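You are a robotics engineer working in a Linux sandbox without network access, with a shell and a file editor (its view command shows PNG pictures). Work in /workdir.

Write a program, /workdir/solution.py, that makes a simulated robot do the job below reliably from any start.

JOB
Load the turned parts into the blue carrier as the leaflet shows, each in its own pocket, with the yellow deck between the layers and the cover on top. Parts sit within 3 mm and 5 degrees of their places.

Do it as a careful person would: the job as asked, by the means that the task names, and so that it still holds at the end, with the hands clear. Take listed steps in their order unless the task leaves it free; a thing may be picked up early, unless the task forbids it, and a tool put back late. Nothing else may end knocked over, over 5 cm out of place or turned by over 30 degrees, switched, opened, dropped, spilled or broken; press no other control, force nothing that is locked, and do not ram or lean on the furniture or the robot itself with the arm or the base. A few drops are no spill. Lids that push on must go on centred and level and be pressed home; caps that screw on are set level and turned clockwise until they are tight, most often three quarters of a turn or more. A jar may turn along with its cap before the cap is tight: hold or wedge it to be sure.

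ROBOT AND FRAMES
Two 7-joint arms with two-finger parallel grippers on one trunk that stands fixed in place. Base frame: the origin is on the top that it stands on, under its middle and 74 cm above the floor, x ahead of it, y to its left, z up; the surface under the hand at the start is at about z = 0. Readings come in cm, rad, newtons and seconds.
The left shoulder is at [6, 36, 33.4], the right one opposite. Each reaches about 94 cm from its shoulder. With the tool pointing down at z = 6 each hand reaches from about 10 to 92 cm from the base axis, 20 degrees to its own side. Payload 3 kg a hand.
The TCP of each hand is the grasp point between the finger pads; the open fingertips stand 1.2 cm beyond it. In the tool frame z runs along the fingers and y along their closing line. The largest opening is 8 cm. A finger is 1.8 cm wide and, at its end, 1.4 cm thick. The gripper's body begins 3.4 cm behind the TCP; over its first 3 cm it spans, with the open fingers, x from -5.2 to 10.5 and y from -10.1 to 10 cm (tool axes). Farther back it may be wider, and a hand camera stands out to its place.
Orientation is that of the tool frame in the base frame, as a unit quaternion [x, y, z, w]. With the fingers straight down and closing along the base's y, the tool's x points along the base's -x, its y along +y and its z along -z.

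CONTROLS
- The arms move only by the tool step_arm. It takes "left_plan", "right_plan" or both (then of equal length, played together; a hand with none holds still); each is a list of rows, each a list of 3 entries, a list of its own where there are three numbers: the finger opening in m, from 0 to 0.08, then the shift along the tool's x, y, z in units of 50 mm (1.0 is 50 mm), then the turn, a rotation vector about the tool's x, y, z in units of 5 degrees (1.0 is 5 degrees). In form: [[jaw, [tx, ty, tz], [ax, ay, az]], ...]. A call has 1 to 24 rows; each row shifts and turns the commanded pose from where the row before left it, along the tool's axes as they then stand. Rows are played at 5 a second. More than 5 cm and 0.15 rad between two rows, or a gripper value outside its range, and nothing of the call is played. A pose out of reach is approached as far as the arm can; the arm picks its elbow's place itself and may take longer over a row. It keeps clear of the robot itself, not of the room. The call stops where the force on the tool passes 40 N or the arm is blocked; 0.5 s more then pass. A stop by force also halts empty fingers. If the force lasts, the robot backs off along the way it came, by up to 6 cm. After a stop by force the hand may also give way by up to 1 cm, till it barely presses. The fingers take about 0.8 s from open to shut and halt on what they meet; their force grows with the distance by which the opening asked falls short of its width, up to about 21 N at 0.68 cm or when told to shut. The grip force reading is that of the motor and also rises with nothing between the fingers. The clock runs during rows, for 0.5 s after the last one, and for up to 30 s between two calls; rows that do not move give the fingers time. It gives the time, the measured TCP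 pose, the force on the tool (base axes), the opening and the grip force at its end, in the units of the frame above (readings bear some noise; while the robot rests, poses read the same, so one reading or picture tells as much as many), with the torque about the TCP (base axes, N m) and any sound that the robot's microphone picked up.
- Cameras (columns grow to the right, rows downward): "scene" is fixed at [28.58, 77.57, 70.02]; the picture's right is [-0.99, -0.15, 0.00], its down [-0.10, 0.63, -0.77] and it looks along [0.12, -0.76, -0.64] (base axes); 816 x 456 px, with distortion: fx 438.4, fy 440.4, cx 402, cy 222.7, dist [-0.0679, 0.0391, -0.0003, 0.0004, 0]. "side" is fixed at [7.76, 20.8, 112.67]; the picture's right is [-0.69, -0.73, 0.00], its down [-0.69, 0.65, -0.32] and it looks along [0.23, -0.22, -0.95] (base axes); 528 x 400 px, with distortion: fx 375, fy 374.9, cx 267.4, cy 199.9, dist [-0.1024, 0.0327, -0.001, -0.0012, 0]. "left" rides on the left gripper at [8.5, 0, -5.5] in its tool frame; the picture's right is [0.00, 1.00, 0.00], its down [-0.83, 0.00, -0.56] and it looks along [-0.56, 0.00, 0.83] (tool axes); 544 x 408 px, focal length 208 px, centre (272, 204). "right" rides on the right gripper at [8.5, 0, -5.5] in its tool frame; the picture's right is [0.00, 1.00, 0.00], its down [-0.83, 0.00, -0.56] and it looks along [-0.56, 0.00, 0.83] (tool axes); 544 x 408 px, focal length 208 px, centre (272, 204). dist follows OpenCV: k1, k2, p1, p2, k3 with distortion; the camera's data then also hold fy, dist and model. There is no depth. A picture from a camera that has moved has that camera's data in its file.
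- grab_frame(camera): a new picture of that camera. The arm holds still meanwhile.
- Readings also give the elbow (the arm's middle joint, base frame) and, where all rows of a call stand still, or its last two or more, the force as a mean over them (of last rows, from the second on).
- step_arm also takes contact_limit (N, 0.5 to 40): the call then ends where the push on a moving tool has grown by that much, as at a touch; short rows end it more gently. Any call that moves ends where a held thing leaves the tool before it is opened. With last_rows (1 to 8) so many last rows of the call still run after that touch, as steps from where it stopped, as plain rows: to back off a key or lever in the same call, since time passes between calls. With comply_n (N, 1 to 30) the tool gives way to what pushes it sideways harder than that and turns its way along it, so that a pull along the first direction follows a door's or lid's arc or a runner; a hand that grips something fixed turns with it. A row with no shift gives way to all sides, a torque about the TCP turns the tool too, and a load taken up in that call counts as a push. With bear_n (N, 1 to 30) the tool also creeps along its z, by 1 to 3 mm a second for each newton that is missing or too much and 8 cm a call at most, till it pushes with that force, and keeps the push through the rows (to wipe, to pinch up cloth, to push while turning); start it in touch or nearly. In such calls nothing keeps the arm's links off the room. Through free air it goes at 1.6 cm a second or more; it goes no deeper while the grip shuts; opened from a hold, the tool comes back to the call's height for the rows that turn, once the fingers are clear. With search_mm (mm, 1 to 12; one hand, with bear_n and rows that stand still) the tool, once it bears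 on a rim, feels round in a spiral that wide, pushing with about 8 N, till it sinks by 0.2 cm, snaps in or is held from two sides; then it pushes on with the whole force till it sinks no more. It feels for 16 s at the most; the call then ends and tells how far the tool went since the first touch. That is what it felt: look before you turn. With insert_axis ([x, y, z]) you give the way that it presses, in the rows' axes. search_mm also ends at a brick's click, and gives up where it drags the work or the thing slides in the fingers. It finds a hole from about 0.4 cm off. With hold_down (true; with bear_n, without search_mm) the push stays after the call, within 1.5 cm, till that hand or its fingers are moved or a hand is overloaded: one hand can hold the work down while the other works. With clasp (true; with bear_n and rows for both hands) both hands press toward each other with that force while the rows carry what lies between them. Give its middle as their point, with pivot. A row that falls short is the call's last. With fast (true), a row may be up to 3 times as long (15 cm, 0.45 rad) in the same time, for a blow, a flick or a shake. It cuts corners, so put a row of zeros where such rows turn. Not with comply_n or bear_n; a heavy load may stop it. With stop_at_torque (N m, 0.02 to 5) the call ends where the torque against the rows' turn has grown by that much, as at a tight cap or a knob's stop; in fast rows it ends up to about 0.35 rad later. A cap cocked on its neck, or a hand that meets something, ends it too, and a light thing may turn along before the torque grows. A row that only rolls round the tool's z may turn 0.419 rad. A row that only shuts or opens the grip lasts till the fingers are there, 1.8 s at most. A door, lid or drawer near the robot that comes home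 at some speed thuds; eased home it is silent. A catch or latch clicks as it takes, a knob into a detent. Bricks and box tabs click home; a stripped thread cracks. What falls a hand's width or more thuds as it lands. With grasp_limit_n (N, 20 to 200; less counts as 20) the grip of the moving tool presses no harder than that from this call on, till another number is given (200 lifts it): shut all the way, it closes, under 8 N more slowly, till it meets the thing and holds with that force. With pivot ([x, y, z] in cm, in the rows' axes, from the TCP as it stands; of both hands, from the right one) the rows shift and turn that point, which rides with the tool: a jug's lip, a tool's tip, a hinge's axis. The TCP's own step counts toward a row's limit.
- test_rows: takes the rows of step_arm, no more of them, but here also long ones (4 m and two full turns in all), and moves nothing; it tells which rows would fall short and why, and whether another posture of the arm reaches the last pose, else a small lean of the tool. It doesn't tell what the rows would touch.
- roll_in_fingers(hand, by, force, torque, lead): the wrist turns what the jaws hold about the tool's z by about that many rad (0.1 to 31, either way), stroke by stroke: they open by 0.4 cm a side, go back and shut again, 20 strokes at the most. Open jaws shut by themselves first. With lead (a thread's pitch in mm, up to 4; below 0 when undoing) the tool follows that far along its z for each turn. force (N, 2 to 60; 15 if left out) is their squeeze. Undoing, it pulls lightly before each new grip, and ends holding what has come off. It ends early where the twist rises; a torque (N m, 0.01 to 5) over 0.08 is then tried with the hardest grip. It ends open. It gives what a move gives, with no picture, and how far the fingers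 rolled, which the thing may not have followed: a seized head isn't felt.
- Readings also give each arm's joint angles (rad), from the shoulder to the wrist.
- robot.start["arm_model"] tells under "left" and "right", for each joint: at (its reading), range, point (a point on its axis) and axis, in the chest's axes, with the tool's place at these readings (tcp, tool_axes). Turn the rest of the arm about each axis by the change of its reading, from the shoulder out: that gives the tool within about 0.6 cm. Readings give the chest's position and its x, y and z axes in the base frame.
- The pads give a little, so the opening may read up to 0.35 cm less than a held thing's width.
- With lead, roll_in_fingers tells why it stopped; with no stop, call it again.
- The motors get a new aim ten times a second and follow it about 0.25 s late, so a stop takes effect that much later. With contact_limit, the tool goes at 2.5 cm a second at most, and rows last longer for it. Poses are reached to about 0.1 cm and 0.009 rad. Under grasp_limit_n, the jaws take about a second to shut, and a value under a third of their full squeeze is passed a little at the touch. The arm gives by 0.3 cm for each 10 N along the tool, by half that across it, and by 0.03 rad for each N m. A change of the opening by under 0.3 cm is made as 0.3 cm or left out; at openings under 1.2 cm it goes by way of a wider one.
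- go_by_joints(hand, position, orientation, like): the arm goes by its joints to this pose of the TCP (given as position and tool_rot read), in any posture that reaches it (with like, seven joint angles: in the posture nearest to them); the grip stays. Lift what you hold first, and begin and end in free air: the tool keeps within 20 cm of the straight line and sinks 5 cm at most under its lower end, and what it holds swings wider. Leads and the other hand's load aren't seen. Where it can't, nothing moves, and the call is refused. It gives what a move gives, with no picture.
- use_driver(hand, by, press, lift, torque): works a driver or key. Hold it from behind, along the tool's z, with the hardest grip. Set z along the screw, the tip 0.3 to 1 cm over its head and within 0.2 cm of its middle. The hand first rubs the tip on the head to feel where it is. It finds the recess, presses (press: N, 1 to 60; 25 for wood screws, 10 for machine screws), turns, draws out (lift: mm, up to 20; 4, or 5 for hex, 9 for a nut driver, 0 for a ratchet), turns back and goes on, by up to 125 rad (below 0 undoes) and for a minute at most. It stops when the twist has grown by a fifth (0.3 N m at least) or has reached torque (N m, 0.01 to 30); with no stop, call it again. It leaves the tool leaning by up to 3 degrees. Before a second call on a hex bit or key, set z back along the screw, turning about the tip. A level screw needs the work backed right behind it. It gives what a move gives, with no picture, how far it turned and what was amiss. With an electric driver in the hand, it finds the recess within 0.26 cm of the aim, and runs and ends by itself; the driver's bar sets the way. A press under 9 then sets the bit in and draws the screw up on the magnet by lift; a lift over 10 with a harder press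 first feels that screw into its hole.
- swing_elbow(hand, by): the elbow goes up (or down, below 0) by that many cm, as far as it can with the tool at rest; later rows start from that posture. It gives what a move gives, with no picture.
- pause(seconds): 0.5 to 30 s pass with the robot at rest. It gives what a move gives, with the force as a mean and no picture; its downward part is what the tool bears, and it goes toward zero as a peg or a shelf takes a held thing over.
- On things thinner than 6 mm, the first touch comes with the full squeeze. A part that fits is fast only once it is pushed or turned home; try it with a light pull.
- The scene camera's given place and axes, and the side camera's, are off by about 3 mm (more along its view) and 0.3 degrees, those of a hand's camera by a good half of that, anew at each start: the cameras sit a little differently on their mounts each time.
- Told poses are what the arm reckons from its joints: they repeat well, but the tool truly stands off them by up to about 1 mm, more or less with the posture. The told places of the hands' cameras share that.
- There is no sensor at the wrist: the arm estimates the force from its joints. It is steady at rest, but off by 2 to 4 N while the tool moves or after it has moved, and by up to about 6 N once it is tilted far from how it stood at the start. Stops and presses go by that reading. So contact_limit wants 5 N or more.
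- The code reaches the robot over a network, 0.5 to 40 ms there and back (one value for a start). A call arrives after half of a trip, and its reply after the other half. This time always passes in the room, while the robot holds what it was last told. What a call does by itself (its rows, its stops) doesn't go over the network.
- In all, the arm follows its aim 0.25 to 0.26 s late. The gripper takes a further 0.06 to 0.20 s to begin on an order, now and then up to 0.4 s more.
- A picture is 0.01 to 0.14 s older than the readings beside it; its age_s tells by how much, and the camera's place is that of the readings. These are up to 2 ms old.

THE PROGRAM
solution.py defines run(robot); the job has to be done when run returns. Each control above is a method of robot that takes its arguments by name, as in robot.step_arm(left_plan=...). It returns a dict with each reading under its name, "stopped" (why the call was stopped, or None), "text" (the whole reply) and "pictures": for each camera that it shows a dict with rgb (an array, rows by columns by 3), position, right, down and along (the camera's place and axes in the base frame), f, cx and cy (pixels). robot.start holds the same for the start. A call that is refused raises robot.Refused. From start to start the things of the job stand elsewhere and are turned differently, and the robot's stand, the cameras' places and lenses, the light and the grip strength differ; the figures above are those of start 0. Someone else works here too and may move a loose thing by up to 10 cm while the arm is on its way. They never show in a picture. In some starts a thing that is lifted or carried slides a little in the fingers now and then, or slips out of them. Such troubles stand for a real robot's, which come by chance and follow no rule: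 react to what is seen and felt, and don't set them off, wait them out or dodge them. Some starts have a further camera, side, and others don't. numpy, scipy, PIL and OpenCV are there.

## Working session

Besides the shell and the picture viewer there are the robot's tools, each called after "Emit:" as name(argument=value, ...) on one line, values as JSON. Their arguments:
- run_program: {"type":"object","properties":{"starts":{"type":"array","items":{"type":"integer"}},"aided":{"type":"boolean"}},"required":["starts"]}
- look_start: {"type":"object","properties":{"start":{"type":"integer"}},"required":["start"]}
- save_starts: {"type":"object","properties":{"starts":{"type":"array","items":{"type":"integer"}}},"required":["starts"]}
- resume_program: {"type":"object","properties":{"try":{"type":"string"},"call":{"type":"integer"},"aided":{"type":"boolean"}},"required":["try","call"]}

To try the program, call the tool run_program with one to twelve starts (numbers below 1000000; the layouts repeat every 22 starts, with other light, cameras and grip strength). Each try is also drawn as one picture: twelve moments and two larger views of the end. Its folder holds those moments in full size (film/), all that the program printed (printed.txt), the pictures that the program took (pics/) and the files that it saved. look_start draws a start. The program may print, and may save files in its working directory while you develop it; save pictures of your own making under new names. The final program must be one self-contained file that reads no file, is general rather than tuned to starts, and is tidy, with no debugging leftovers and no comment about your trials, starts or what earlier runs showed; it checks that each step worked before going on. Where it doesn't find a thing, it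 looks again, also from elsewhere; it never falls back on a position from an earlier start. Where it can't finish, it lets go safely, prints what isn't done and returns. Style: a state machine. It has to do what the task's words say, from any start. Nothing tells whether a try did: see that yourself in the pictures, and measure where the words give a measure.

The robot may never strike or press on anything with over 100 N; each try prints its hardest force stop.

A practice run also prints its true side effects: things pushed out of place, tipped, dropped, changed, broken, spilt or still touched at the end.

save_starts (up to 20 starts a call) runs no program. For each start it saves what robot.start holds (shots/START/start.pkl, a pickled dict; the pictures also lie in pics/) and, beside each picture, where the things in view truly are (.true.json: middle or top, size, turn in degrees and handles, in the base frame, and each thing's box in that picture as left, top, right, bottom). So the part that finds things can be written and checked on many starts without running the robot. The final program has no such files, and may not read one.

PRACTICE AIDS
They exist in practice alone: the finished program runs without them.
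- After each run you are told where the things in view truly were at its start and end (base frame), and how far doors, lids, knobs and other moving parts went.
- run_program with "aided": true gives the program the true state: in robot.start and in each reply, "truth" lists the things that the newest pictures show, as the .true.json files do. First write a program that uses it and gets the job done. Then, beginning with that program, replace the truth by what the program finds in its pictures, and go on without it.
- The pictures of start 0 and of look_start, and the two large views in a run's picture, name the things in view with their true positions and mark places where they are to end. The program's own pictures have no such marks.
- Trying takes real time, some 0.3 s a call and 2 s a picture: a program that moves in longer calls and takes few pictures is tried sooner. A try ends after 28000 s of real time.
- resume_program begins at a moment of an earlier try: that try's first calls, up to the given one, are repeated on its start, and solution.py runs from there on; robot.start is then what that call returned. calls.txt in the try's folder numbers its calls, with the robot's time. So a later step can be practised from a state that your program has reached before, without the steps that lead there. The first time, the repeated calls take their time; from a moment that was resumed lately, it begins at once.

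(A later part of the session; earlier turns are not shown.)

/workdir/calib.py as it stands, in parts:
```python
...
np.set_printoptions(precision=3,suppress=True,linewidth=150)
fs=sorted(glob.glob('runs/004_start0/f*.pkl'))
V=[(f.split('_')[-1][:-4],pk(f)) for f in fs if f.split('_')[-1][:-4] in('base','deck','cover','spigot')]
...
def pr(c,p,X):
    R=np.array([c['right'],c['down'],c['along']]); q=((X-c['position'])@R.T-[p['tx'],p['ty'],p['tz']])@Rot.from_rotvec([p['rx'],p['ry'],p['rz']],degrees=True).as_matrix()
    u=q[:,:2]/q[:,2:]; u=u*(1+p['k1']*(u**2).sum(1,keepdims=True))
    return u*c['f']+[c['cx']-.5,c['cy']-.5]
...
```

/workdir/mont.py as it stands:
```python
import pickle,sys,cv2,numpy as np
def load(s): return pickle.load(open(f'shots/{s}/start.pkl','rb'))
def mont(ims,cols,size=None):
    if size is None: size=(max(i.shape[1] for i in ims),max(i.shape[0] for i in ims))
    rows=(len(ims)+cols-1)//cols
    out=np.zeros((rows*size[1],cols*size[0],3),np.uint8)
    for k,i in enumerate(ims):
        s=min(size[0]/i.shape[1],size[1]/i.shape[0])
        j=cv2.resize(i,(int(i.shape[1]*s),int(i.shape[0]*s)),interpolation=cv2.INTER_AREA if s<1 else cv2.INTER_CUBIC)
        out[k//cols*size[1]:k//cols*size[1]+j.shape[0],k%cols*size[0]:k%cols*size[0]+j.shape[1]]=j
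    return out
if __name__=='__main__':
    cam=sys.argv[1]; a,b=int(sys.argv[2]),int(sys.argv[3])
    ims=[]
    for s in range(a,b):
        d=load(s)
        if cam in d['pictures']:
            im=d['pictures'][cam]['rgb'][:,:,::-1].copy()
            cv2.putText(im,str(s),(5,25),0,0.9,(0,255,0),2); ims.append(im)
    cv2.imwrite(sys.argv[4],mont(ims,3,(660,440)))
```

```bash
cd /workdir; cat > src/a_model.py <<'E'
"""Load the turned parts into the blue carrier: spacers, deck, spigots and bushes, cover.

Things are found in the hand cameras' pictures by their colour, and then measured by fitting
their known edges. A held thing and its seat are measured by the same camera, so the error of
the camera's mount cancels. A state machine (class Job) takes one thing at a time to its seat.

Lengths are in cm and angles in rad. A pose is a 4 x 4 matrix, in the base frame unless said
otherwise. A thing's own frame lies in the middle of its underside, with z up.
"""

from dataclasses import dataclass, field
from enum import Enum, auto
from functools import cached_property
from itertools import product

import cv2
import numpy as np
from scipy.ndimage import gaussian_filter1d
from scipy.spatial.transform import Rotation

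X, Y, Z = np.eye(3)
DEG = np.pi / 180


# --------------------------------------------------------------------------------------------
# Poses
# --------------------------------------------------------------------------------------------

def make_pose(position=(0, 0, 0), rotation=np.eye(3)):
    pose = np.eye(4)
    pose[:3, :3], pose[:3, 3] = rotation, position
    return pose


def turn(vector):
    return Rotation.from_rotvec(vector).as_matrix()


def turn_vector(rotation):
    return Rotation.from_matrix(rotation).as_rotvec()


def inverse(pose):
    return np.linalg.inv(pose)


def apply(pose, points):
    return points @ pose[:3, :3].T + pose[:3, 3]


def shifted(pose, shift):
    return make_pose(pose[:3, 3] + shift, pose[:3, :3])


def at_height(pose, height):
    return shifted(pose, (height - pose[2, 3]) * Z)


def difference(pose, origin):
    """The shift and the turn, in base axes, that lead from origin to pose."""
    return np.r_[pose[:3, 3] - origin[:3, 3], turn_vector(pose[:3, :3] @ origin[:3, :3].T)]


def displaced(pose, change):
    return make_pose(pose[:3, 3] + change[:3], turn(change[3:]) @ pose[:3, :3])


def norm(vectors):
    return np.linalg.norm(vectors, axis=-1)


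def unit(vectors):
    return vectors / np.maximum(norm(vectors), 1e-9)[..., None]


def wrap(angle, period=2 * np.pi):
    return (angle + period / 2) % period - period / 2


def heading(vector):
    return np.arctan2(vector[1], vector[0])


def tilt(pose):
    return np.arccos(np.clip(pose[2, 2], -1, 1))


def tool_rotation(yaw, pitch=0.0):
    """Fingers down, the camera looking toward yaw; a positive pitch raises the camera."""
    return turn(yaw * Z) @ turn((np.pi + pitch) * Y)


def spokes(count):
    angles = (np.arange(count) + 0.5) * 2 * np.pi / count
    return np.c_[np.cos(angles), np.sin(angles), np.zeros(count)]


def spaced(low, high, step):
    return np.linspace(low, high, int(np.ceil(abs(high - low) / step)) + 1)


def cylinder(radius, bottom, top, x=0.0):
    """Points on the wall of an upright cylinder."""
    ring = radius * spokes(max(8, int(9 * radius))) + x * X
    return np.concatenate([ring + z * Z for z in spaced(bottom, top, 1.0)])


def slab(half_x, half_y, bottom, top):
    """Points on the top and the underside of a box."""
    return np.array(list(product(spaced(-half_x, half_x, 1.0), spaced(-half_y, half_y, 1.0),
                                 (bottom, top))))


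# --------------------------------------------------------------------------------------------
# The things of the job
# --------------------------------------------------------------------------------------------

@dataclass
class Edge:
    """Points on an edge. The picture's channel falls where one crosses it toward `across`."""
    channel: str
    points: np.ndarray
    along: np.ndarray
    across: np.ndarray


def level_edge(channel, points, across):
    return Edge(channel, points, np.cross(across, Z), across)


@dataclass(eq=False)
class Part:
    """A turned part: a stack of (radius, top) steps, each with a chamfered top."""
    name: str
    steps: tuple
    bore: float = 0.0
    chamfer: float = 0.13

    @property
    def height(self):
        return self.steps[-1][1]

    @property
    def radius(self):
        return self.steps[0][0]

    @cached_property
    def solids(self):
        bottoms = [0.0] + [top for _, top in self.steps]
        return [cylinder(radius, bottom, top) for (radius, top), bottom in zip(self.steps, bottoms)]

    def edges(self, eye):
        """The outline of the grey end faces; the walls only mirror what is around them."""
        out = spokes(48)
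        edges = []
        for radius, top in self.steps:
            rim = radius * out + (top - self.chamfer) * Z
            hidden = np.sum((eye - rim) * (out + Z), axis=1) < 0
            rim[hidden] += self.chamfer * (Z - out[hidden])
            clear = np.ones(len(rim), bool)
            for other_radius, other_top in self.steps:
                if other_top != top:
                    crossing = rim + (eye - rim) * (other_top - rim[:, 2:]) / (eye[2] - rim[:, 2:])
                    ray = np.linspace(rim, crossing, 6) if other_top > top else crossing[None]
                    clear &= norm(ray[..., :2]).min(axis=0) > other_radius + 0.15
            edges.append(level_edge("grey", rim[clear], out[clear]))
        return edges


@dataclass(eq=False)
class Plate:
    """The base, the deck or the cover. Holes and pockets are (x, y, radius) of their walls."""
    name: str
    colour: str
    thickness: float
    holes: tuple
    fittings: tuple
    chamfer: float = 0.12
    half_length: float = 14.0
    half_width: float = 7.25
    corner: float = 1.2

    @cached_property
    def solids(self):
        return [slab(self.half_length, self.half_width, 0.0, self.thickness), *self.fittings]

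    @cached_property
    def outline(self):
        inner = np.array([self.half_length - self.corner, self.half_width - self.corner, 0.0])
        pairs = [(np.sign(out) * inner, out) for out in spokes(12)]
        for side in (-1, 1):
            pairs += [([x, side * inner[1], 0], side * Y) for x in spaced(-inner[0], inner[0], 0.5)]
            pairs += [([side * inner[0], y, 0], side * X) for y in spaced(-inner[1], inner[1], 0.35)]
        points, out = (np.array(column) for column in zip(*pairs))
        return points + self.corner * out + self.thickness * Z, out

    def edges(self, eye):
        points, out = self.outline
        facing = np.sum(unit(eye - points) * out, axis=1)
        wall_shows, wall_hidden = facing > 0.25, facing < 0.0
        edges = [level_edge(self.colour, points[wall_hidden], out[wall_hidden]),
                 level_edge("light", points[wall_shows], out[wall_shows])]
        ring = spokes(24)
        for x, y, radius in self.holes:
            rim = radius * ring + [x, y, self.thickness - self.chamfer]
            hidden = np.sum((eye - rim) * (Z - ring), axis=1) < 0
            rim[hidden] += self.chamfer * (Z + ring[hidden])
            if radius > 1:
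                edges.append(level_edge("light", rim, -ring))
            else:
                far = np.sum(unit(rim - eye) * ring, axis=1) > 0.1
                edges.append(level_edge("light", rim[far], -ring[far]))
        return edges


POCKETS = list(product((-7.2, 0.0, 7.2), (-4.0, 4.0)))
POSTS = (-12.2, 12.2)
POST_STEPS = ((1.0, 2.2, 6.3), (0.7, 6.3, 10.5), (0.45, 10.5, 12.2))    # radius, bottom, top

SPACER = Part("spacer", ((2.4, 5.0),))
BUSH = Part("bush", ((2.0, 3.6),), bore=1.1)
SPIGOT = Part("spigot", ((1.6, 2.05), (1.0, 3.6)))
PARTS = (SPACER, BUSH, SPIGOT)
BASE = Plate("carrier", "blue", 2.2,
             holes=tuple((x, y, 2.46) for x, y in POCKETS),
             fittings=tuple(cylinder(*step, x) for x in POSTS for step in POST_STEPS))
DECK = Plate("deck", "yellow", 1.3,
             holes=(*((x, y, 2.06 if x else 1.66) for x, y in POCKETS),
                    *((x, 0.0, 0.76) for x in POSTS)),
             fittings=(slab(3.0, 0.65, 1.3, 3.6),))
COVER = Plate("cover", "blue", 0.4,
              holes=tuple((x, 0.0, 0.51) for x in POSTS),
              fittings=(cylinder(1.6, 0.4, 3.0),))
E
cat > src/b_vision.py <<'E'


# --------------------------------------------------------------------------------------------
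# The hand's shape, as boxes (low corner, high corner) in the tool frame
# --------------------------------------------------------------------------------------------

HAND_BOXES = (((-2.3, -10.2, -10.5), (2.3, 10.2, -3.4)),     # body
              ((-2.3, -3.2, -10.5), (3.4, 3.2, -3.3)),       # hub
              ((-5.0, -2.5, -10.5), (-2.3, 2.5, -4.3)),      # block on the back
              ((2.3, -2.3, -10.0), (7.0, 2.3, -6.8)),        # camera bracket
              ((6.6, -2.2, -9.5), (11.0, 2.2, -4.3)),        # camera
              ((-5.0, -8.0, -28.0), (5.0, 5.0, -10.5)))      # wrist
FINGER_STEPS = ((1.4, -0.8, 1.2), (2.0, -2.0, -0.8), (2.6, -3.4, -2.0))    # thickness, z range


def finger_boxes(opening):
    boxes = []
    for thickness, back, front in FINGER_STEPS:
        inner, outer = opening / 2, opening / 2 + thickness
        boxes += [((-0.9, inner, back), (0.9, outer, front)),
                  ((-0.9, -outer, back), (0.9, -inner, front))]
    return boxes


# --------------------------------------------------------------------------------------------
# Vision
# --------------------------------------------------------------------------------------------

def ramp(value, zero, one):
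    return np.clip((value - zero) / (one - zero), 0, 1)


def sample(image, pixels):
    pixels = pixels.astype(np.float32)
    return cv2.remap(image, pixels[..., 0], pixels[..., 1], cv2.INTER_LINEAR)


class View:
    """A picture of a hand camera, with the tool's pose and the opening at that moment."""

    def __init__(self, picture, tool, opening):
        self.tool = tool
        self.eye = np.array(picture["position"], float)
        self.axes = np.array([picture["right"], picture["down"], picture["along"]], float)
        self.focal = picture["f"]
        self.centre = np.array([picture["cx"], picture["cy"]]) - 0.5
        self.rgb = np.asarray(picture["rgb"], np.float32)
        self.unhidden = np.zeros(self.rgb.shape[:2], np.float32)
        body_row = self.project(apply(tool, np.array([2.3, 0.0, -3.4])))[1]
        self.unhidden[3:int(min(body_row + BODY_ROW, len(self.rgb))), 3:-3] = 1
        fingers = [apply(tool, np.array(list(product(*zip(*box))))) for box in finger_boxes(opening)]
        self.unhidden = self.without(fingers)

    def project(self, points):
        local = (points - self.eye) @ self.axes.T
        return self.focal * local[..., :2] / np.maximum(local[..., 2:], 0.3) + self.centre

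    def without(self, solids):
        """A mask of the pixels that show neither the hand nor one of these convex solids."""
        mask = self.unhidden.copy()
        for solid in solids:
            hull = cv2.convexHull(np.round(self.project(solid)).astype(np.int32))
            cv2.fillConvexPoly(mask, hull, 0)
            cv2.polylines(mask, [hull], True, 0, 5)
        return mask

    @cached_property
    def channels(self):
        """Pictures that are linear in the light, for finding edges between pixels."""
        red, green, blue = cv2.split(self.rgb)
        return {"light": 0.3 * red + 0.59 * green + 0.11 * blue, "grey": -np.abs(red - blue),
                "blue": blue - red, "yellow": green - blue}

    @cached_property
    def colours(self):
        """How well, from 0 to 1, each pixel passes for each of the job's materials."""
        red, green, blue = cv2.split(cv2.GaussianBlur(self.rgb, (0, 0), 0.7) + 4)
        warmth = np.log(red / blue)
        greenness = np.log(green / np.sqrt(red * blue))
        value = np.maximum(red, blue)
        plain = ramp(np.abs(greenness - 0.03), 0.17, 0.11)
        return {"blue": ramp(warmth, -0.25, -0.45) * ramp(value, 35, 55),
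                "yellow": ramp(greenness, 0.14, 0.24) * ramp(warmth, 0.4, 0.6),
                "grey": ramp(np.abs(warmth - 0.03), 0.36, 0.2) * plain * ramp(value, 50, 80),
                "black": ramp(np.abs(warmth), 0.45, 0.3) * ramp(value, 90, 65),
                "table": ramp(np.abs(warmth - 0.62), 0.3, 0.22) * plain}

    def find_edge(self, edge, pose, reach, mask):
        """Look up to `reach` pixels to both sides of where an edge should show.

        Gives, for its unhidden points: the point, the normal of the plane through the eye and the
        edge that was found, and a weight for its contrast (0 if none was found).
        """
        points = apply(pose, edge.points)
        pixels = self.project(points)
        along = self.project(points + 0.01 * edge.along @ pose[:3, :3].T) - pixels
        across = self.project(points + 0.01 * edge.across @ pose[:3, :3].T) - pixels
        normal = unit(along[:, ::-1] * [1, -1])
        normal *= np.sign(np.sum(normal * across, axis=1))[:, None]
        offsets = np.arange(-reach - 2, reach + 2.1, 0.5)
        lines = pixels[:, None] + offsets[:, None] * normal[:, None]
        unhidden = sample(mask, lines) > 0.5
        fall = -2 * gaussian_filter1d(sample(self.channels[edge.channel], lines), 1.4, order=1)
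        favour = np.exp(-0.5 * (offsets / reach) ** 2) * (np.abs(offsets) <= reach)
        peaks = (fall >= np.roll(fall, 1, axis=1)) & (fall > np.roll(fall, -1, axis=1)) & unhidden
        merit = np.sqrt(np.maximum(fall, 0)) * favour * peaks
        best = np.clip(merit.argmax(axis=1), 1, len(offsets) - 2)
        before, peak, after = (fall[np.arange(len(best)), best + step] for step in (-1, 0, 1))
        between = 0.25 * (before - after) / np.minimum(before - 2 * peak + after, -1e-6)
        found = pixels + (offsets[best] + np.clip(between, -0.5, 0.5))[:, None] * normal
        planes = np.c_[normal, np.sum(normal * (self.centre - found), axis=1) / self.focal]
        weight = ramp(peak, 1.5, 5.0) * (merit.max(axis=1) > 0)
        shown = unhidden[:, len(offsets) // 2]
        return edge.points[shown], planes[shown] @ self.axes, weight[shown]


@dataclass
class Fit:
    """A measured pose, how many edge points agree with it, and their share of those in view."""
    pose: np.ndarray
    count: int = 0
    share: float = 0.0


def fit_pose(shape, guess, sights, spread, reaches=(5, 3, 2)):
    """Fit a shape's edges to (view, mask) pairs. spread tells how far the guess may be off."""
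    fit = Fit(guess)
    stiffness = np.diag(1 / np.square(spread))
    for reach in reaches:
        found = [(view, *view.find_edge(edge, fit.pose, reach, mask)) for view, mask in sights
                 for edge in shape.edges(apply(inverse(fit.pose), view.eye)) if len(edge.points)]
        if not any(len(points) for _, points, _, _ in found):
            return Fit(guess)
        eyes = np.concatenate([np.tile(view.eye, (len(points), 1)) for view, points, _, _ in found])
        gazes = np.concatenate([np.tile(view.axes[2] / view.focal, (len(points), 1))
                                for view, points, _, _ in found])
        local, planes, contrast = (np.concatenate([row[k] for row in found]) for k in (1, 2, 3))
        pose = fit.pose
        for tolerance in np.geomspace(reach, 0.5, 6):
            points = apply(pose, local)
            slope = planes / np.sum((points - eyes) * gazes, axis=1)[:, None]
            miss = np.sum(slope * (points - eyes), axis=1)
            jacobian = np.c_[slope, np.cross(points - pose[:3, 3], slope)]
            weighted = jacobian.T * contrast / (1 + (miss / tolerance) ** 2)
            pull = weighted @ miss + stiffness @ difference(pose, guess)
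            pose = displaced(pose, -np.linalg.solve(weighted @ jacobian + stiffness, pull))
        agree = (np.abs(miss) < 1.0) & (contrast > 0)
        fit = Fit(pose, int(agree.sum()), float(agree.mean()))
    return fit
BODY_ROW=0
E
cat > lib.py <<'E'
import glob as _g
exec(compile(''.join(open(f).read() for f in sorted(_g.glob('/workdir/src/[a-y]_*.py'))),'/workdir/built.py','exec'))
open('/workdir/built.py','w').write(''.join(open(f).read() for f in sorted(_g.glob('/workdir/src/[a-y]_*.py'))))
import pickle,glob,json,sys,time
from mont import mont
np.set_printoptions(precision=3,suppress=True,linewidth=170)
MOUNT=make_pose([8.5,0,-5.5],np.array([[0,1,0],[-0.8305,0,-0.557],[-0.557,0,0.8305]]).T)
def oldview(f,opening=8):
    r=pickle.load(open(f,'rb')); p=list(r['pictures'].values())[0]
    C=make_pose(p['position'],np.array([p['right'],p['down'],p['along']]).T)
    v=View(p,C@inverse(MOUNT),opening); v.truth=r.get('truth'); v.hand=list(r['pictures'])[0]; v.file=f; return v
SH={'blue carrier base':BASE,'yellow middle deck':DECK,'blue carrier cover':COVER,'large turned spacer':SPACER,'bored bush':BUSH,'stepped spigot':SPIGOT}
def tposes(truth):
    return [(SH[t['name']],make_pose([*t['centre'][:2],t['foot_top_z'][0]],turn(t['yaw']*DEG*Z))) for t in truth if t['name'] in SH]
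def draw(v,items,sc=2,mask=None):
    im=v.rgb[:,:,::-1].copy()
    if mask is not None: im*=(0.6+0.4*mask)[...,None]
    im=cv2.resize(im.astype(np.uint8),None,fx=sc,fy=sc,interpolation=cv2.INTER_CUBIC)
    for sh,T in items:
        for e in sh.edges(apply(inverse(T),v.eye)):
            for u in v.project(apply(T,e.points)):
                if np.abs(u).max()<2000: cv2.circle(im,tuple(((u+.5)*sc*16-8).astype(int)),14,(0,0,255),-1,cv2.LINE_AA,4)
    return im
E
python - <<'E'
from lib import *
from mont import load
for s in (0,3,5):
  d=load(s)
  for h in('left','right'):
    p=d['pictures'][h]; C=make_pose(p['position'],np.array([p['right'],p['down'],p['along']]).T); T=make_pose(d[h+'_position'],Rotation.from_quat(d[h+'_tool_rot']).as_matrix()); print((inverse(T)@C)[:3,2:].T.ravel(),p['f'])
fs=sorted(glob.glob('runs/005_start0/f*.pkl'))
ims=[]
for i,o in((0,8),(2,4.7),(12,1.92),(5,5.6)):
    v=oldview(fs[i],o); ims.append(draw(v,tposes(v.truth),1.7,v.unhidden))
cv2.imwrite('tmp/a.png',mont(ims,2))
E
```

```text
[-0.562  0.001  0.827  8.42   0.    -5.49 ] 208.4
[-0.561  0.001  0.827  8.58  -0.041 -5.45 ] 208.4
[-0.562  0.001  0.827  8.53   0.043 -5.51 ] 208.4
[-0.563  0.001  0.827  8.48  -0.087 -5.45 ] 208.4
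[-0.561  0.002  0.828  8.43  -0.01  -5.51 ] 208.4
[-0.561  0.001  0.828  8.54   0.    -5.43 ] 208.4
```

View /workdir/tmp/a.png

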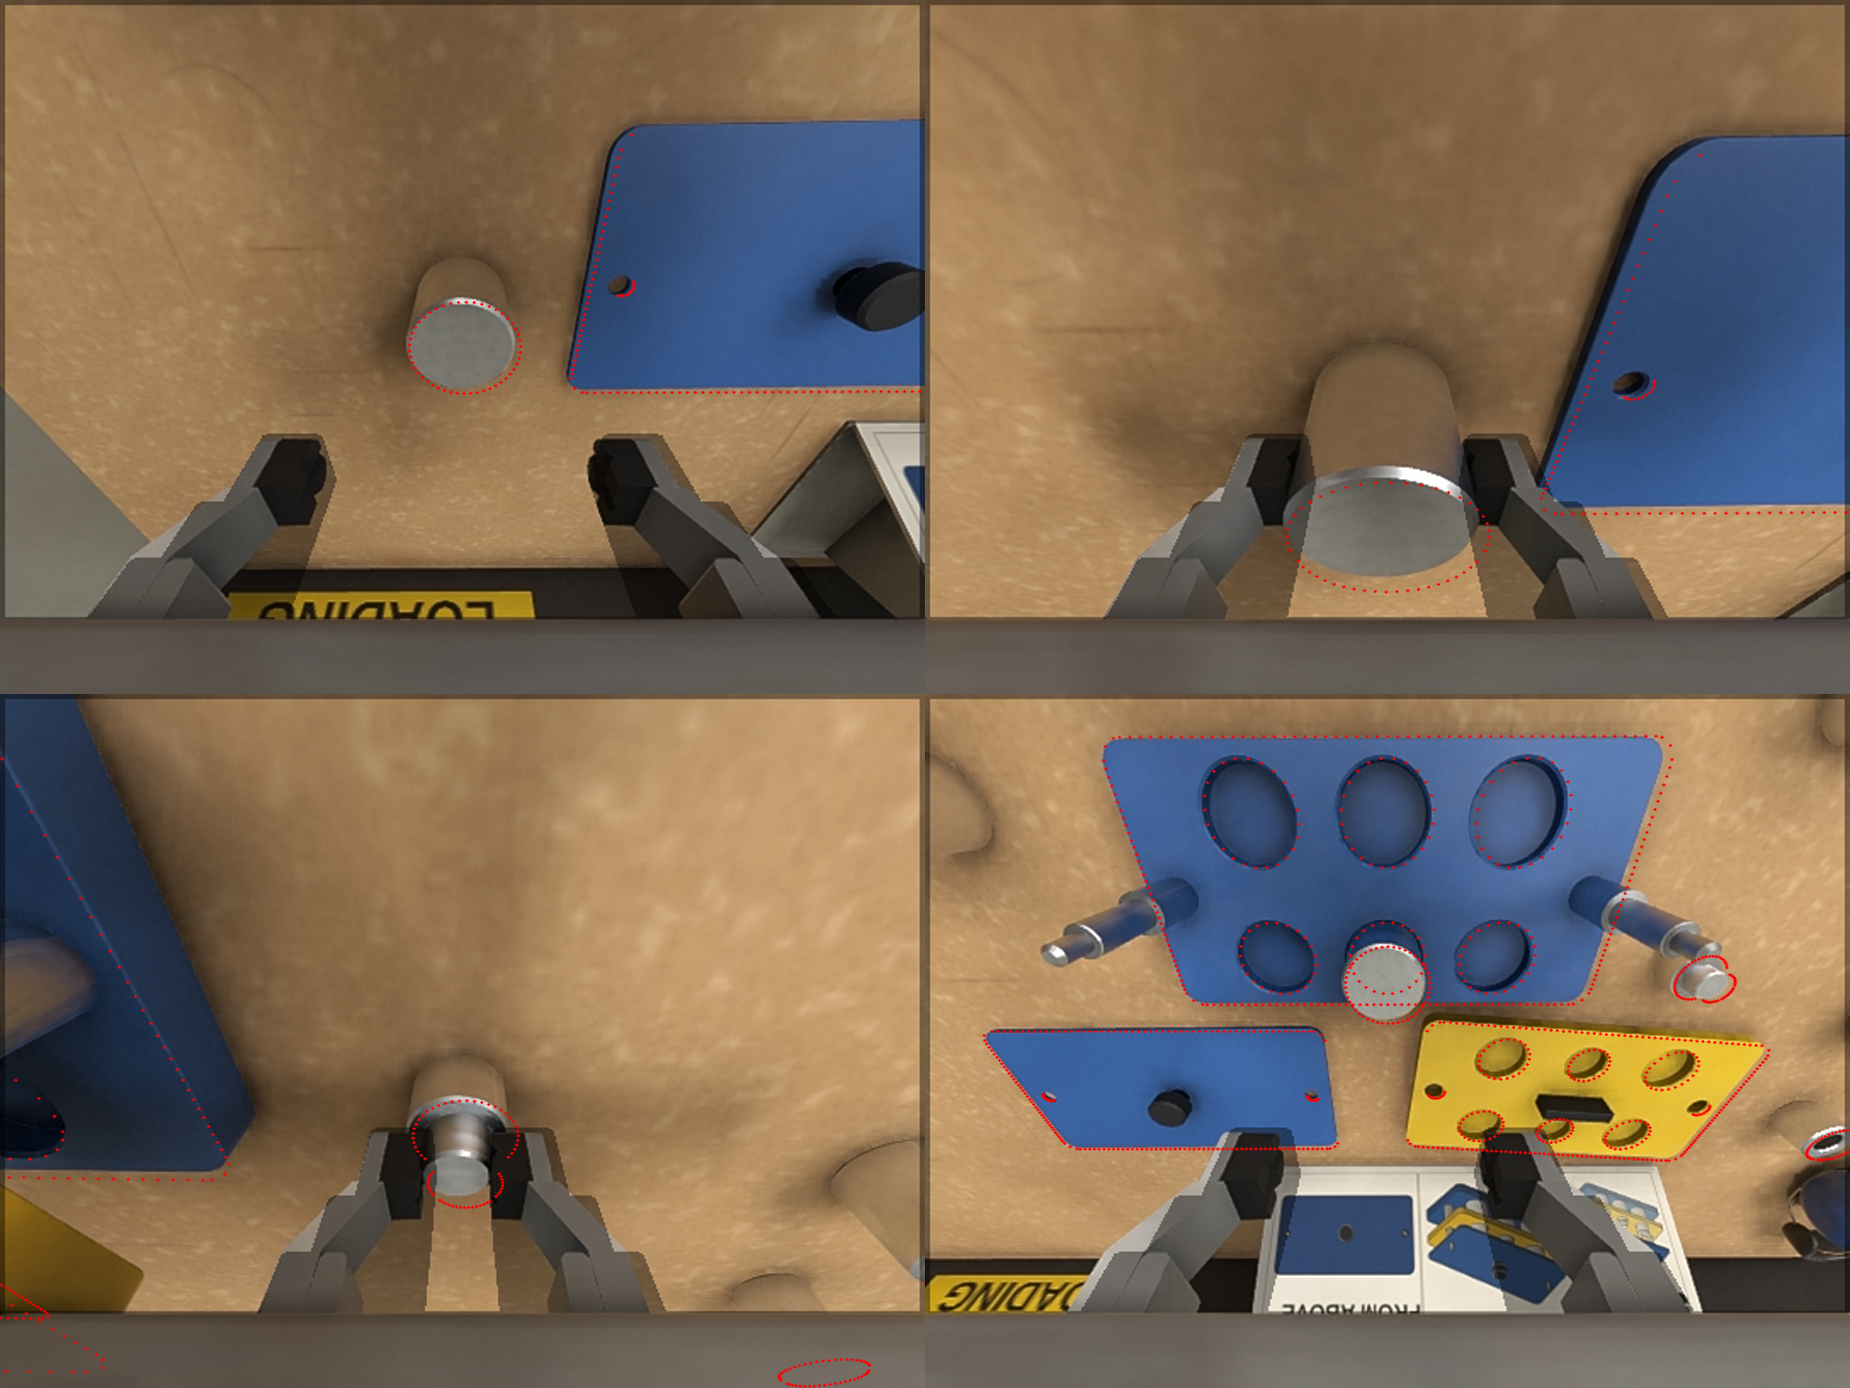

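```bash
cd /workdir; sed -i '/^BODY_ROW=0/d; s/int(min(body_row + BODY_ROW, len(self.rgb)))/int(body_row) - 3/' src/b_vision.py
cat > ba.py <<'E'
from lib import *
import copy
def ba(groups,iters=((7,0),(4,0),(3,1),(2,1),(2,1)),perview=0.03,maxd=30):
    # groups: list of (views, things[(shape,pose)]) static scenes
    idx={}; val={}
    def col(k,n,sig):
        if k not in idx: idx[k]=(sum(i[1] for i in idx.values()),n,np.broadcast_to(sig,n)); val[k]=np.zeros(n)
        return k
    for reach,dims in iters:
        rows=[]
        for gi,(views,things) in enumerate(groups):
            for vi,v0 in enumerate(views):
                km=col(('m',getattr(v0,'run',gi),v0.hand),6,[.3,.3,.3,.005,.005,.005]); kv=col(('v',gi,vi),6,[perview]*3+[.001]*3)
                v0.channels; v=copy.copy(v0); m=val[km]+val[kv]
                v.eye=v0.eye+m[:3]@v0.axes; v.axes=v0.axes@turn(m[3:]@v0.axes).T
                P=[displaced(T,val[col(('t',gi,ti),6,[1,1,1e-3,1e-4,1e-4,.1])]) for ti,(s,T) in enumerate(things)]
                for ti,(s,_) in enumerate(things):
                    T=P[ti]
                    if norm(T[:3,3]-v.eye)>maxd: continue
                    occ=[apply(P[j],c) for j,(s2,_) in enumerate(things) for c in (s2.fittings if isinstance(s2,Plate) else s2.solids if j!=ti else [])]
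                    occ=[o for o in occ if ((o-v.eye)@v.axes[2]).min()>0.5]
                    mask=v.without(occ)
                    for ei,e in enumerate(s.edges(apply(inverse(T),v.eye))):
                        if not len(e.points): continue
                        name=(s.name,ei if ei<2 else s.holes[ei-2][2]); kd=col(('d',name),2,.3)
                        d=val[kd]; e2=Edge(e.channel,e.points+d[0]*e.across+d[1]*Z,e.along,e.across)
                        L,pl,w=v.find_edge(e2,T,reach,mask)
                        if not len(L): continue
                        ii=norm(L[:,None]-e2.points).argmin(1); ac=e.across[ii]@T[:3,:3].T
                        Xw=apply(T,L); sl=pl*v.focal/((Xw-v.eye)@v.axes[2])[:,None]; r=(sl*(Xw-v.eye)).sum(1)
                        Jc=-np.c_[sl@v.axes.T,np.cross(Xw-v.eye,sl)@v.axes.T]
                        rows.append((name,r,w,[(km,Jc),(kv,Jc),(('t',gi,ti),np.c_[sl,np.cross(Xw-T[:3,3],sl)]),(kd,np.c_[(sl*ac).sum(1),sl[:,2]]*dims)]))
        N=sum(i[1] for i in idx.values()); x0=np.concatenate([val[k] for k in idx]); K=1/np.concatenate([i[2] for i in idx.values()])**2
        dx=np.zeros(N)
        R=[(n,r,w,np.concatenate([np.arange(idx[k][0],idx[k][0]+idx[k][1]) for k,_ in Js]),np.concatenate([J for _,J in Js],1)) for n,r,w,Js in rows]
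        for tol in np.geomspace(reach,.5,5):
            H=np.diag(K); g=K*x0
            for n,r,w,c,J in R:
                ww=w/(1+((r+J@dx[c])/tol)**2); H[np.ix_(c,c)]+=(J.T*ww)@J; g[c]+=(J.T*ww)@r
            dx=-np.linalg.solve(H,g)
        for k,(o,n,_) in idx.items(): val[k]+=dx[o:o+n]
    sd=np.sqrt(np.diag(np.linalg.inv(H)))*.4
    for k in sorted([k for k in idx if k[0]=='d'],key=str):
        rr=[(r+J@dx[c])[w>0] for n,r,w,c,J in R if n==k[1]]
        if rr: rr=np.concatenate(rr); print(k[1],'across,z',val[k],'sd',sd[idx[k][0]:idx[k][0]+2],len(rr),'med',np.median(np.abs(rr)).round(2),'in',(np.abs(rr)<1).mean().round(2))
    for k in idx:
        if k[0]=='m': print(k,val[k][:3],val[k][3:]/DEG)
    print('view rms',np.sqrt(np.mean([val[k]**2 for k in idx if k[0]=='v'],0))*[1,1,1,57,57,57])
if __name__=='__main__':
    from truth import things
    G=[([oldview(f) for f in sorted(glob.glob('runs/004_start0/f*.pkl')) if f.split('_')[-1][:-4] in('base','deck','cover','spigot')],tposes(things(0)))]
    for s in(0,1,4,8,18,20): G.append(([oldview(f) for f in sorted(glob.glob(f'runs/007_start{s}/f*cal*.pkl'))],tposes(things(s))))
    ba(G)
E
time python ba.py
```

```text
('bush', 0) across,z [-0.007 -0.124] sd [0.005 0.025] 290 med 0.17 in 0.99
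('carrier', 0) across,z [-0.015 -0.011] sd [0.005 0.053] 791 med 0.07 in 1.0
('carrier', 2.46) across,z [-0.068 -0.085] sd [0.002 0.052] 864 med 0.32 in 0.93
('cover', 0) across,z [-0.005 -0.07 ] sd [0.005 0.02 ] 1000 med 0.06 in 1.0
('cover', 0.51) across,z [-0.136 -0.051] sd [0.009 0.026] 123 med 0.17 in 1.0
('cover', 1) across,z [-0.051 -0.027] sd [0.044 0.088] 68 med 0.08 in 1.0
('deck', 0) across,z [-0.006 -0.034] sd [0.003 0.017] 1270 med 0.06 in 1.0
('deck', 0.76) across,z [-0.064  0.007] sd [0.007 0.02 ] 186 med 0.11 in 0.98
('deck', 1) across,z [-0.033 -0.073] sd [0.01  0.024] 213 med 0.1 in 1.0
('deck', 1.66) across,z [-0.027 -0.005] sd [0.003 0.017] 396 med 0.24 in 0.97
('deck', 2.06) across,z [-0.021 -0.006] sd [0.002 0.016] 861 med 0.19 in 0.99
('spacer', 0) across,z [-0.014 -0.102] sd [0.003 0.018] 486 med 0.16 in 0.98
('spigot', 0) across,z [-0.03   0.021] sd [0.002 0.017] 376 med 0.17 in 0.99
('spigot', 1) across,z [-0.017 -0.075] sd [0.005 0.018] 121 med 0.12 in 1.0
('m', 0, 'right') [ 0.163  0.116 -0.244] [ 0.108 -0.036  0.14 ]
('m', 1, 'left') [ 0.009 -0.002 -0.003] [0.002 0.001 0.005]
('m', 1, 'right') [ 0.009 -0.008 -0.002] [0.002 0.001 0.006]
('m', 2, 'left') [-0.115  0.045 -0.018] [-0.019 -0.063 -0.079]
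('m', 2, 'right') [-0.006  0.159  0.062] [-0.05  -0.014  0.043]
('m', 3, 'left') [-0.039 -0.008  0.112] [-0.033 -0.017 -0.022]
('m', 3, 'right') [ 0.112  0.028 -0.146] [ 0.058 -0.013 -0.029]
('m', 4, 'left') [ 0.002  0.071 -0.043] [0.026 0.075 0.041]
('m', 4, 'right') [ 0.058  0.048 -0.052] [0.01  0.023 0.027]
('m', 5, 'left') [ 0.028  0.087 -0.3  ] [-0.008 -0.095  0.093]
('m', 5, 'right') [-0.059  0.177  0.279] [-0.094  0.085 -0.11 ]
('m', 6, 'left') [-0.066 -0.149  0.211] [-0.033 -0.034  0.032]
('m', 6, 'right') [ 0.045 -0.075  0.198] [ 0.04  0.03 -0.02]
view rms [0.01  0.006 0.008 0.011 0.02  0.007]
real	0m3.746s
user	0m3.210s
sys	0m0.789s
```

```bash
cd /workdir; python - <<'E'
import re
s=open('ba.py').read()
s=s.replace("    ba(G)\n","    G=[(V,tposes({(t['name'],tuple(np.round(np.array(t['centre'])/1).tolist())):t for v in V for t in v.truth}.values())) for V,_ in G]\n    print([len(t) for _,t in G]); ba(G)\n")
open('ba.py','w').write(s)
E
time python ba.py
```

```text
[15, 15, 15, 15, 15, 15, 15]
('bush', 0) across,z [-0.008 -0.105] sd [0.003 0.018] 287 med 0.16 in 0.98
('carrier', 0) across,z [-0.005 -0.032] sd [0.002 0.014] 6066 med 0.08 in 1.0
('carrier', 1) across,z [-0.092 -0.232] sd [0.014 0.039] 122 med 0.08 in 1.0
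('carrier', 2.46) across,z [-0.057 -0.08 ] sd [0.001 0.014] 6624 med 0.31 in 0.93
('cover', 0) across,z [-0.003 -0.074] sd [0.005 0.017] 1000 med 0.05 in 1.0
('cover', 0.51) across,z [-0.136 -0.053] sd [0.009 0.024] 123 med 0.16 in 1.0
('cover', 1) across,z [-0.039 -0.003] sd [0.042 0.086] 68 med 0.07 in 1.0
('deck', 0) across,z [-0.006 -0.031] sd [0.003 0.014] 1270 med 0.06 in 1.0
('deck', 0.76) across,z [-0.065  0.009] sd [0.007 0.018] 186 med 0.12 in 0.98
('deck', 1) across,z [-0.033 -0.069] sd [0.01  0.022] 213 med 0.1 in 1.0
('deck', 1.66) across,z [-0.027 -0.004] sd [0.003 0.014] 396 med 0.24 in 0.98
('deck', 2.06) across,z [-0.021 -0.004] sd [0.002 0.014] 860 med 0.2 in 0.99
('spacer', 0) across,z [-0.011 -0.11 ] sd [0.002 0.015] 486 med 0.17 in 0.97
('spigot', 0) across,z [-0.031  0.027] sd [0.002 0.015] 376 med 0.17 in 0.99
('spigot', 1) across,z [-0.017 -0.069] sd [0.005 0.015] 121 med 0.13 in 0.99
('m', 0, 'right') [ 0.168  0.117 -0.246] [ 0.112 -0.046  0.173]
('m', 1, 'left') [ 0.055 -0.189  0.059] [0.001 0.005 0.062]
('m', 1, 'right') [ 0.117  0.129 -0.23 ] [ 0.074  0.088 -0.031]
('m', 2, 'left') [-0.014 -0.079 -0.095] [-0.13   0.085 -0.06 ]
('m', 2, 'right') [-0.085  0.222  0.104] [-0.041 -0.108  0.052]
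('m', 3, 'left') [-0.234  0.076  0.208] [0.126 0.16  0.027]
('m', 3, 'right') [ 0.078  0.037 -0.196] [ 0.099 -0.105  0.035]
('m', 4, 'left') [ 0.028 -0.006  0.034] [ 0.034  0.016 -0.077]
('m', 4, 'right') [ 0.122  0.021 -0.034] [0.166 0.066 0.12 ]
('m', 5, 'left') [ 0.035  0.098 -0.3  ] [ 0.026 -0.104  0.087]
('m', 5, 'right') [-0.055  0.183  0.281] [-0.071  0.081 -0.117]
('m', 6, 'left') [-0.156 -0.201  0.091] [0.027 0.059 0.013]
('m', 6, 'right') [ 0.11  -0.157  0.064] [-0.004 -0.001  0.044]
view rms [0.019 0.017 0.013 0.026 0.034 0.017]
real	0m5.127s
user	0m4.824s
sys	0m0.511s
```

```bash
cd /workdir; sed -i 's/(x, y, 2.46)/(x, y, 2.5)/; s/2.06 if x else 1.66/2.1 if x else 1.7/; s/(x, 0.0, 0.76)/(x, 0.0, 0.8)/; s/(x, 0.0, 0.51)/(x, 0.0, 0.6)/; s/chamfer: float = 0.12/chamfer: float = 0.15/; s/chamfer: float = 0.13/chamfer: float = 0.15/' src/a_model.py
cat > t1.py <<'E'
from ba import *
old=Plate.edges
import matplotlib; 
E
python -c "import matplotlib" ; python ba.py | head -16
python - <<'E'
from lib import *
# luminance profile across pocket edges, binned by view slope
for shape in (BASE,DECK):
  prof={}
  for f in glob.glob('runs/007_start*/f*cal*.pkl')+glob.glob('runs/004_start0/f*deck.pkl')+glob.glob('runs/004_start0/f*base.pkl')+['runs/005_start0/f007_at.pkl']:
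    v=oldview(f); 
    T=[T for s,T in tposes(v.truth) if s is shape]
    if not T: continue
    T=fit_pose(shape,T[0],[(v,v.unhidden)],[1,1,.3,.002,.002,.1],(8,4,2)).pose
    e=apply(inverse(T),v.eye); ring=spokes(48); rs=np.arange(-.6,.61,.05)
    for x,y,r in shape.holes[:6]:
        for n in ring:
            P=np.array([x,y,shape.thickness])+(r+rs)[:,None]*n
            if (apply(T,P[0])-v.eye)@v.axes[2]>(19 if shape is BASE else 14): continue
            u=v.project(apply(T,P))[None]
            if sample(v.unhidden,u).min()<1: continue
            L=sample(v.channels['light'],u)[0]; d=P[12]-e
            prof.setdefault(int(np.round(d@n/-d[2]/.25)),[]).append(L/L[-1])
  print(shape.name,'   ',' '.join('%4.2f'%abs(r) for r in rs))
  for k in sorted(prof):
    if len(prof[k])>5: print('%5.2f %4d'%(k*.25,len(prof[k])),' '.join('%4.2f'%x for x in np.median(prof[k],0)))
E
```

```text
[15, 15, 15, 15, 15, 15, 15]
('bush', 0) across,z [-0.008 -0.09 ] sd [0.003 0.018] 287 med 0.16 in 0.98
('carrier', 0) across,z [-0.005 -0.035] sd [0.002 0.014] 6016 med 0.08 in 1.0
('carrier', 1) across,z [-0.092 -0.235] sd [0.014 0.039] 122 med 0.08 in 1.0
('carrier', 2.5) across,z [-0.017 -0.053] sd [0.001 0.014] 6624 med 0.31 in 0.93
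('cover', 0) across,z [-0.004 -0.077] sd [0.005 0.017] 1000 med 0.05 in 1.0
('cover', 0.6) across,z [-0.048 -0.029] sd [0.009 0.024] 123 med 0.16 in 1.0
('cover', 1) across,z [-0.036 -0.001] sd [0.042 0.086] 68 med 0.08 in 1.0
('deck', 0) across,z [-0.006 -0.034] sd [0.003 0.014] 1270 med 0.06 in 1.0
('deck', 0.8) across,z [-0.025  0.036] sd [0.007 0.018] 186 med 0.12 in 0.98
('deck', 1) across,z [-0.033 -0.073] sd [0.01  0.022] 213 med 0.1 in 1.0
('deck', 1.7) across,z [0.013 0.023] sd [0.003 0.014] 396 med 0.24 in 0.97
('deck', 2.1) across,z [0.019 0.023] sd [0.002 0.014] 861 med 0.19 in 0.99
('spacer', 0) across,z [-0.011 -0.092] sd [0.002 0.015] 484 med 0.16 in 0.97
('spigot', 0) across,z [-0.031  0.045] sd [0.002 0.015] 376 med 0.17 in 0.99
('spigot', 1) across,z [-0.013 -0.058] sd [0.005 0.015] 115 med 0.15 in 1.0
carrier     0.60 0.55 0.50 0.45 0.40 0.35 0.30 0.25 0.20 0.15 0.10 0.05 0.00 0.05 0.10 0.15 0.20 0.25 0.30 0.35 0.40 0.45 0.50 0.55 0.60
-1.00    9 0.80 0.80 0.78 0.77 0.76 0.77 0.76 0.76 0.76 0.76 0.75 0.75 0.77 0.84 0.93 0.99 1.00 1.00 0.99 0.99 0.99 1.00 1.00 1.00 1.00
-0.75   25 0.86 0.83 0.82 0.82 0.82 0.80 0.79 0.77 0.76 0.76 0.76 0.75 0.77 0.85 0.95 1.01 1.01 1.01 1.01 1.01 1.00 1.00 1.00 1.00 1.00
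-0.50   24 0.82 0.81 0.80 0.79 0.77 0.75 0.74 0.74 0.74 0.73 0.71 0.72 0.73 0.82 0.95 1.01 1.01 1.01 1.01 1.01 1.01 1.00 1.00 1.00 1.00
-0.25  164 0.75 0.74 0.74 0.73 0.72 0.71 0.70 0.69 0.68 0.67 0.66 0.63 0.64 0.75 0.90 1.00 1.01 1.00 1.00 1.00 1.00 1.00 1.00 1.00 1.00
 0.00  831 0.72 0.70 0.69 0.68 0.67 0.66 0.65 0.64 0.61 0.54 0.49 0.54 0.62 0.69 0.82 0.96 1.00 1.00 0.99 0.99 1.00 1.00 1.00 1.00 1.00
 0.25  642 0.67 0.66 0.66 0.64 0.60 0.55 0.46 0.37 0.33 0.33 0.41 0.55 0.67 0.71 0.81 0.94 1.00 1.01 1.00 1.00 1.00 1.00 1.00 1.00 1.00
 0.50   36 0.49 0.41 0.37 0.35 0.32 0.32 0.32 0.32 0.33 0.38 0.50 0.69 0.80 0.84 0.86 0.93 0.99 1.01 1.00 1.00 1.00 1.00 1.00 1.00 1.00
 0.75   14 0.25 0.25 0.25 0.26 0.27 0.27 0.28 0.27 0.32 0.42 0.61 0.77 0.78 0.76 0.79 0.89 0.99 1.01 1.01 1.01 1.00 1.00 1.00 1.00 1.00
 1.00   11 0.15 0.15 0.16 0.17 0.18 0.19 0.19 0.18 0.22 0.42 0.61 0.66 0.64 0.63 0.69 0.83 0.98 1.00 1.01 1.01 1.01 1.01 1.00 1.00 1.00
deck     0.60 0.55 0.50 0.45 0.40 0.35 0.30 0.25 0.20 0.15 0.10 0.05 0.00 0.05 0.10 0.15 0.20 0.25 0.30 0.35 0.40 0.45 0.50 0.55 0.60
-1.00   17 0.83 0.82 0.81 0.81 0.81 0.80 0.78 0.77 0.74 0.73 0.72 0.71 0.69 0.75 0.91 0.96 0.96 0.95 0.96 0.97 0.98 0.99 0.99 1.00 1.00
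-0.75    9 0.83 0.80 0.77 0.75 0.75 0.69 0.65 0.64 0.63 0.60 0.59 0.57 0.63 0.79 0.86 0.98 0.96 0.94 0.94 0.96 0.96 0.96 0.99 0.99 1.00
-0.50    7 0.62 0.59 0.62 0.61 0.60 0.57 0.54 0.54 0.54 0.51 0.49 0.53 0.54 0.64 0.87 0.98 0.97 0.96 0.97 0.97 0.98 0.99 0.98 0.99 1.00
-0.25   30 0.74 0.72 0.70 0.68 0.66 0.63 0.61 0.59 0.56 0.54 0.52 0.51 0.77 0.87 0.98 1.01 1.00 1.00 1.00 1.00 1.01 1.00 1.00 1.00 1.00
 0.00   17 0.64 0.62 0.62 0.60 0.60 0.57 0.54 0.49 0.43 0.44 0.47 0.46 0.69 0.77 0.90 0.99 0.98 0.99 0.99 1.00 0.99 0.99 1.00 1.00 1.00
 0.25   14 0.56 0.53 0.51 0.44 0.40 0.34 0.34 0.35 0.38 0.40 0.49 0.83 0.83 0.85 0.99 1.00 0.99 0.99 0.99 1.00 1.00 1.00 1.00 0.99 1.00
 0.50   16 0.50 0.40 0.34 0.32 0.32 0.33 0.35 0.37 0.37 0.38 0.60 0.83 0.81 0.82 0.88 0.99 0.98 0.99 0.99 0.99 0.99 0.99 0.99 1.00 1.00
 0.75   31 0.32 0.31 0.33 0.35 0.38 0.39 0.40 0.41 0.41 0.44 0.69 0.79 0.78 0.78 0.85 1.00 0.99 0.99 0.99 1.00 1.00 1.00 1.00 1.00 1.00
 1.25    6 2.72 2.61 2.33 2.00 1.51 1.09 0.81 0.81 0.86 0.88 0.86 0.86 0.87 0.88 0.87 0.88 0.86 0.86 0.85 0.84 0.89 0.90 0.97 1.00 1.00Traceback (most recent call last):
  File "<string>", line 1, in <module>
    import matplotlib
ModuleNotFoundError: No module named 'matplotlib'
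```

```bash
cd /workdir; rm t1.py; python - <<'E'
s=open('src/a_model.py').read()
a=s.index("        ring = spokes(24)\n"); b=s.index("        return edges\n\n\nPOCKETS")
s=s[:a]+'''        ring = spokes(20)
        for x, y, radius in self.holes:
            rim = radius * ring + [x, y, self.thickness - self.chamfer]
            slope = np.sum(unit(rim - eye) * ring, axis=1)
            far, near = slope > 0.28, (slope < -0.15) & (radius > 1)
            rim[near] += self.chamfer * (Z + ring[near])
            edges.append(level_edge("light", rim[far | near], -ring[far | near]))
'''+s[b:]
s=s.replace("(x, y, 2.5)","(x, y, 2.45)").replace("2.1 if x else 1.7","2.05 if x else 1.65").replace("(x, 0.0, 0.8)","(x, 0.0, 0.78)").replace("(x, 0.0, 0.6)","(x, 0.0, 0.58)")
open('src/a_model.py','w').write(s)
E
python ba.py | head -16
```

```text
[15, 15, 15, 15, 15, 15, 15]
('bush', 0) across,z [-0.005 -0.106] sd [0.003 0.018] 287 med 0.16 in 0.98
('carrier', 0) across,z [ 0.002 -0.044] sd [0.002 0.014] 6018 med 0.07 in 1.0
('carrier', 1) across,z [-0.091 -0.242] sd [0.014 0.039] 122 med 0.09 in 1.0
('carrier', 2.45) across,z [-0.004  0.025] sd [0.001 0.014] 3346 med 0.16 in 0.95
('cover', 0) across,z [-0.004 -0.067] sd [0.005 0.018] 1000 med 0.05 in 1.0
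('cover', 0.58) across,z [-0.061 -0.014] sd [0.021 0.037] 64 med 0.2 in 1.0
('cover', 1) across,z [-0.06  -0.051] sd [0.042 0.084] 68 med 0.08 in 1.0
('deck', 0) across,z [-0.002 -0.037] sd [0.003 0.015] 1269 med 0.06 in 1.0
('deck', 0.78) across,z [-0.022  0.06 ] sd [0.013 0.023] 109 med 0.11 in 0.99
('deck', 1) across,z [-0.011 -0.039] sd [0.01  0.023] 214 med 0.1 in 1.0
('deck', 1.65) across,z [0.011 0.059] sd [0.004 0.015] 218 med 0.19 in 0.98
('deck', 2.05) across,z [0.008 0.055] sd [0.002 0.014] 499 med 0.18 in 0.98
('spacer', 0) across,z [-0.009 -0.101] sd [0.002 0.015] 485 med 0.17 in 0.97
('spigot', 0) across,z [-0.03   0.052] sd [0.002 0.015] 376 med 0.17 in 0.99
('spigot', 1) across,z [-0.019 -0.043] sd [0.005 0.015] 115 med 0.16 in 0.99
```

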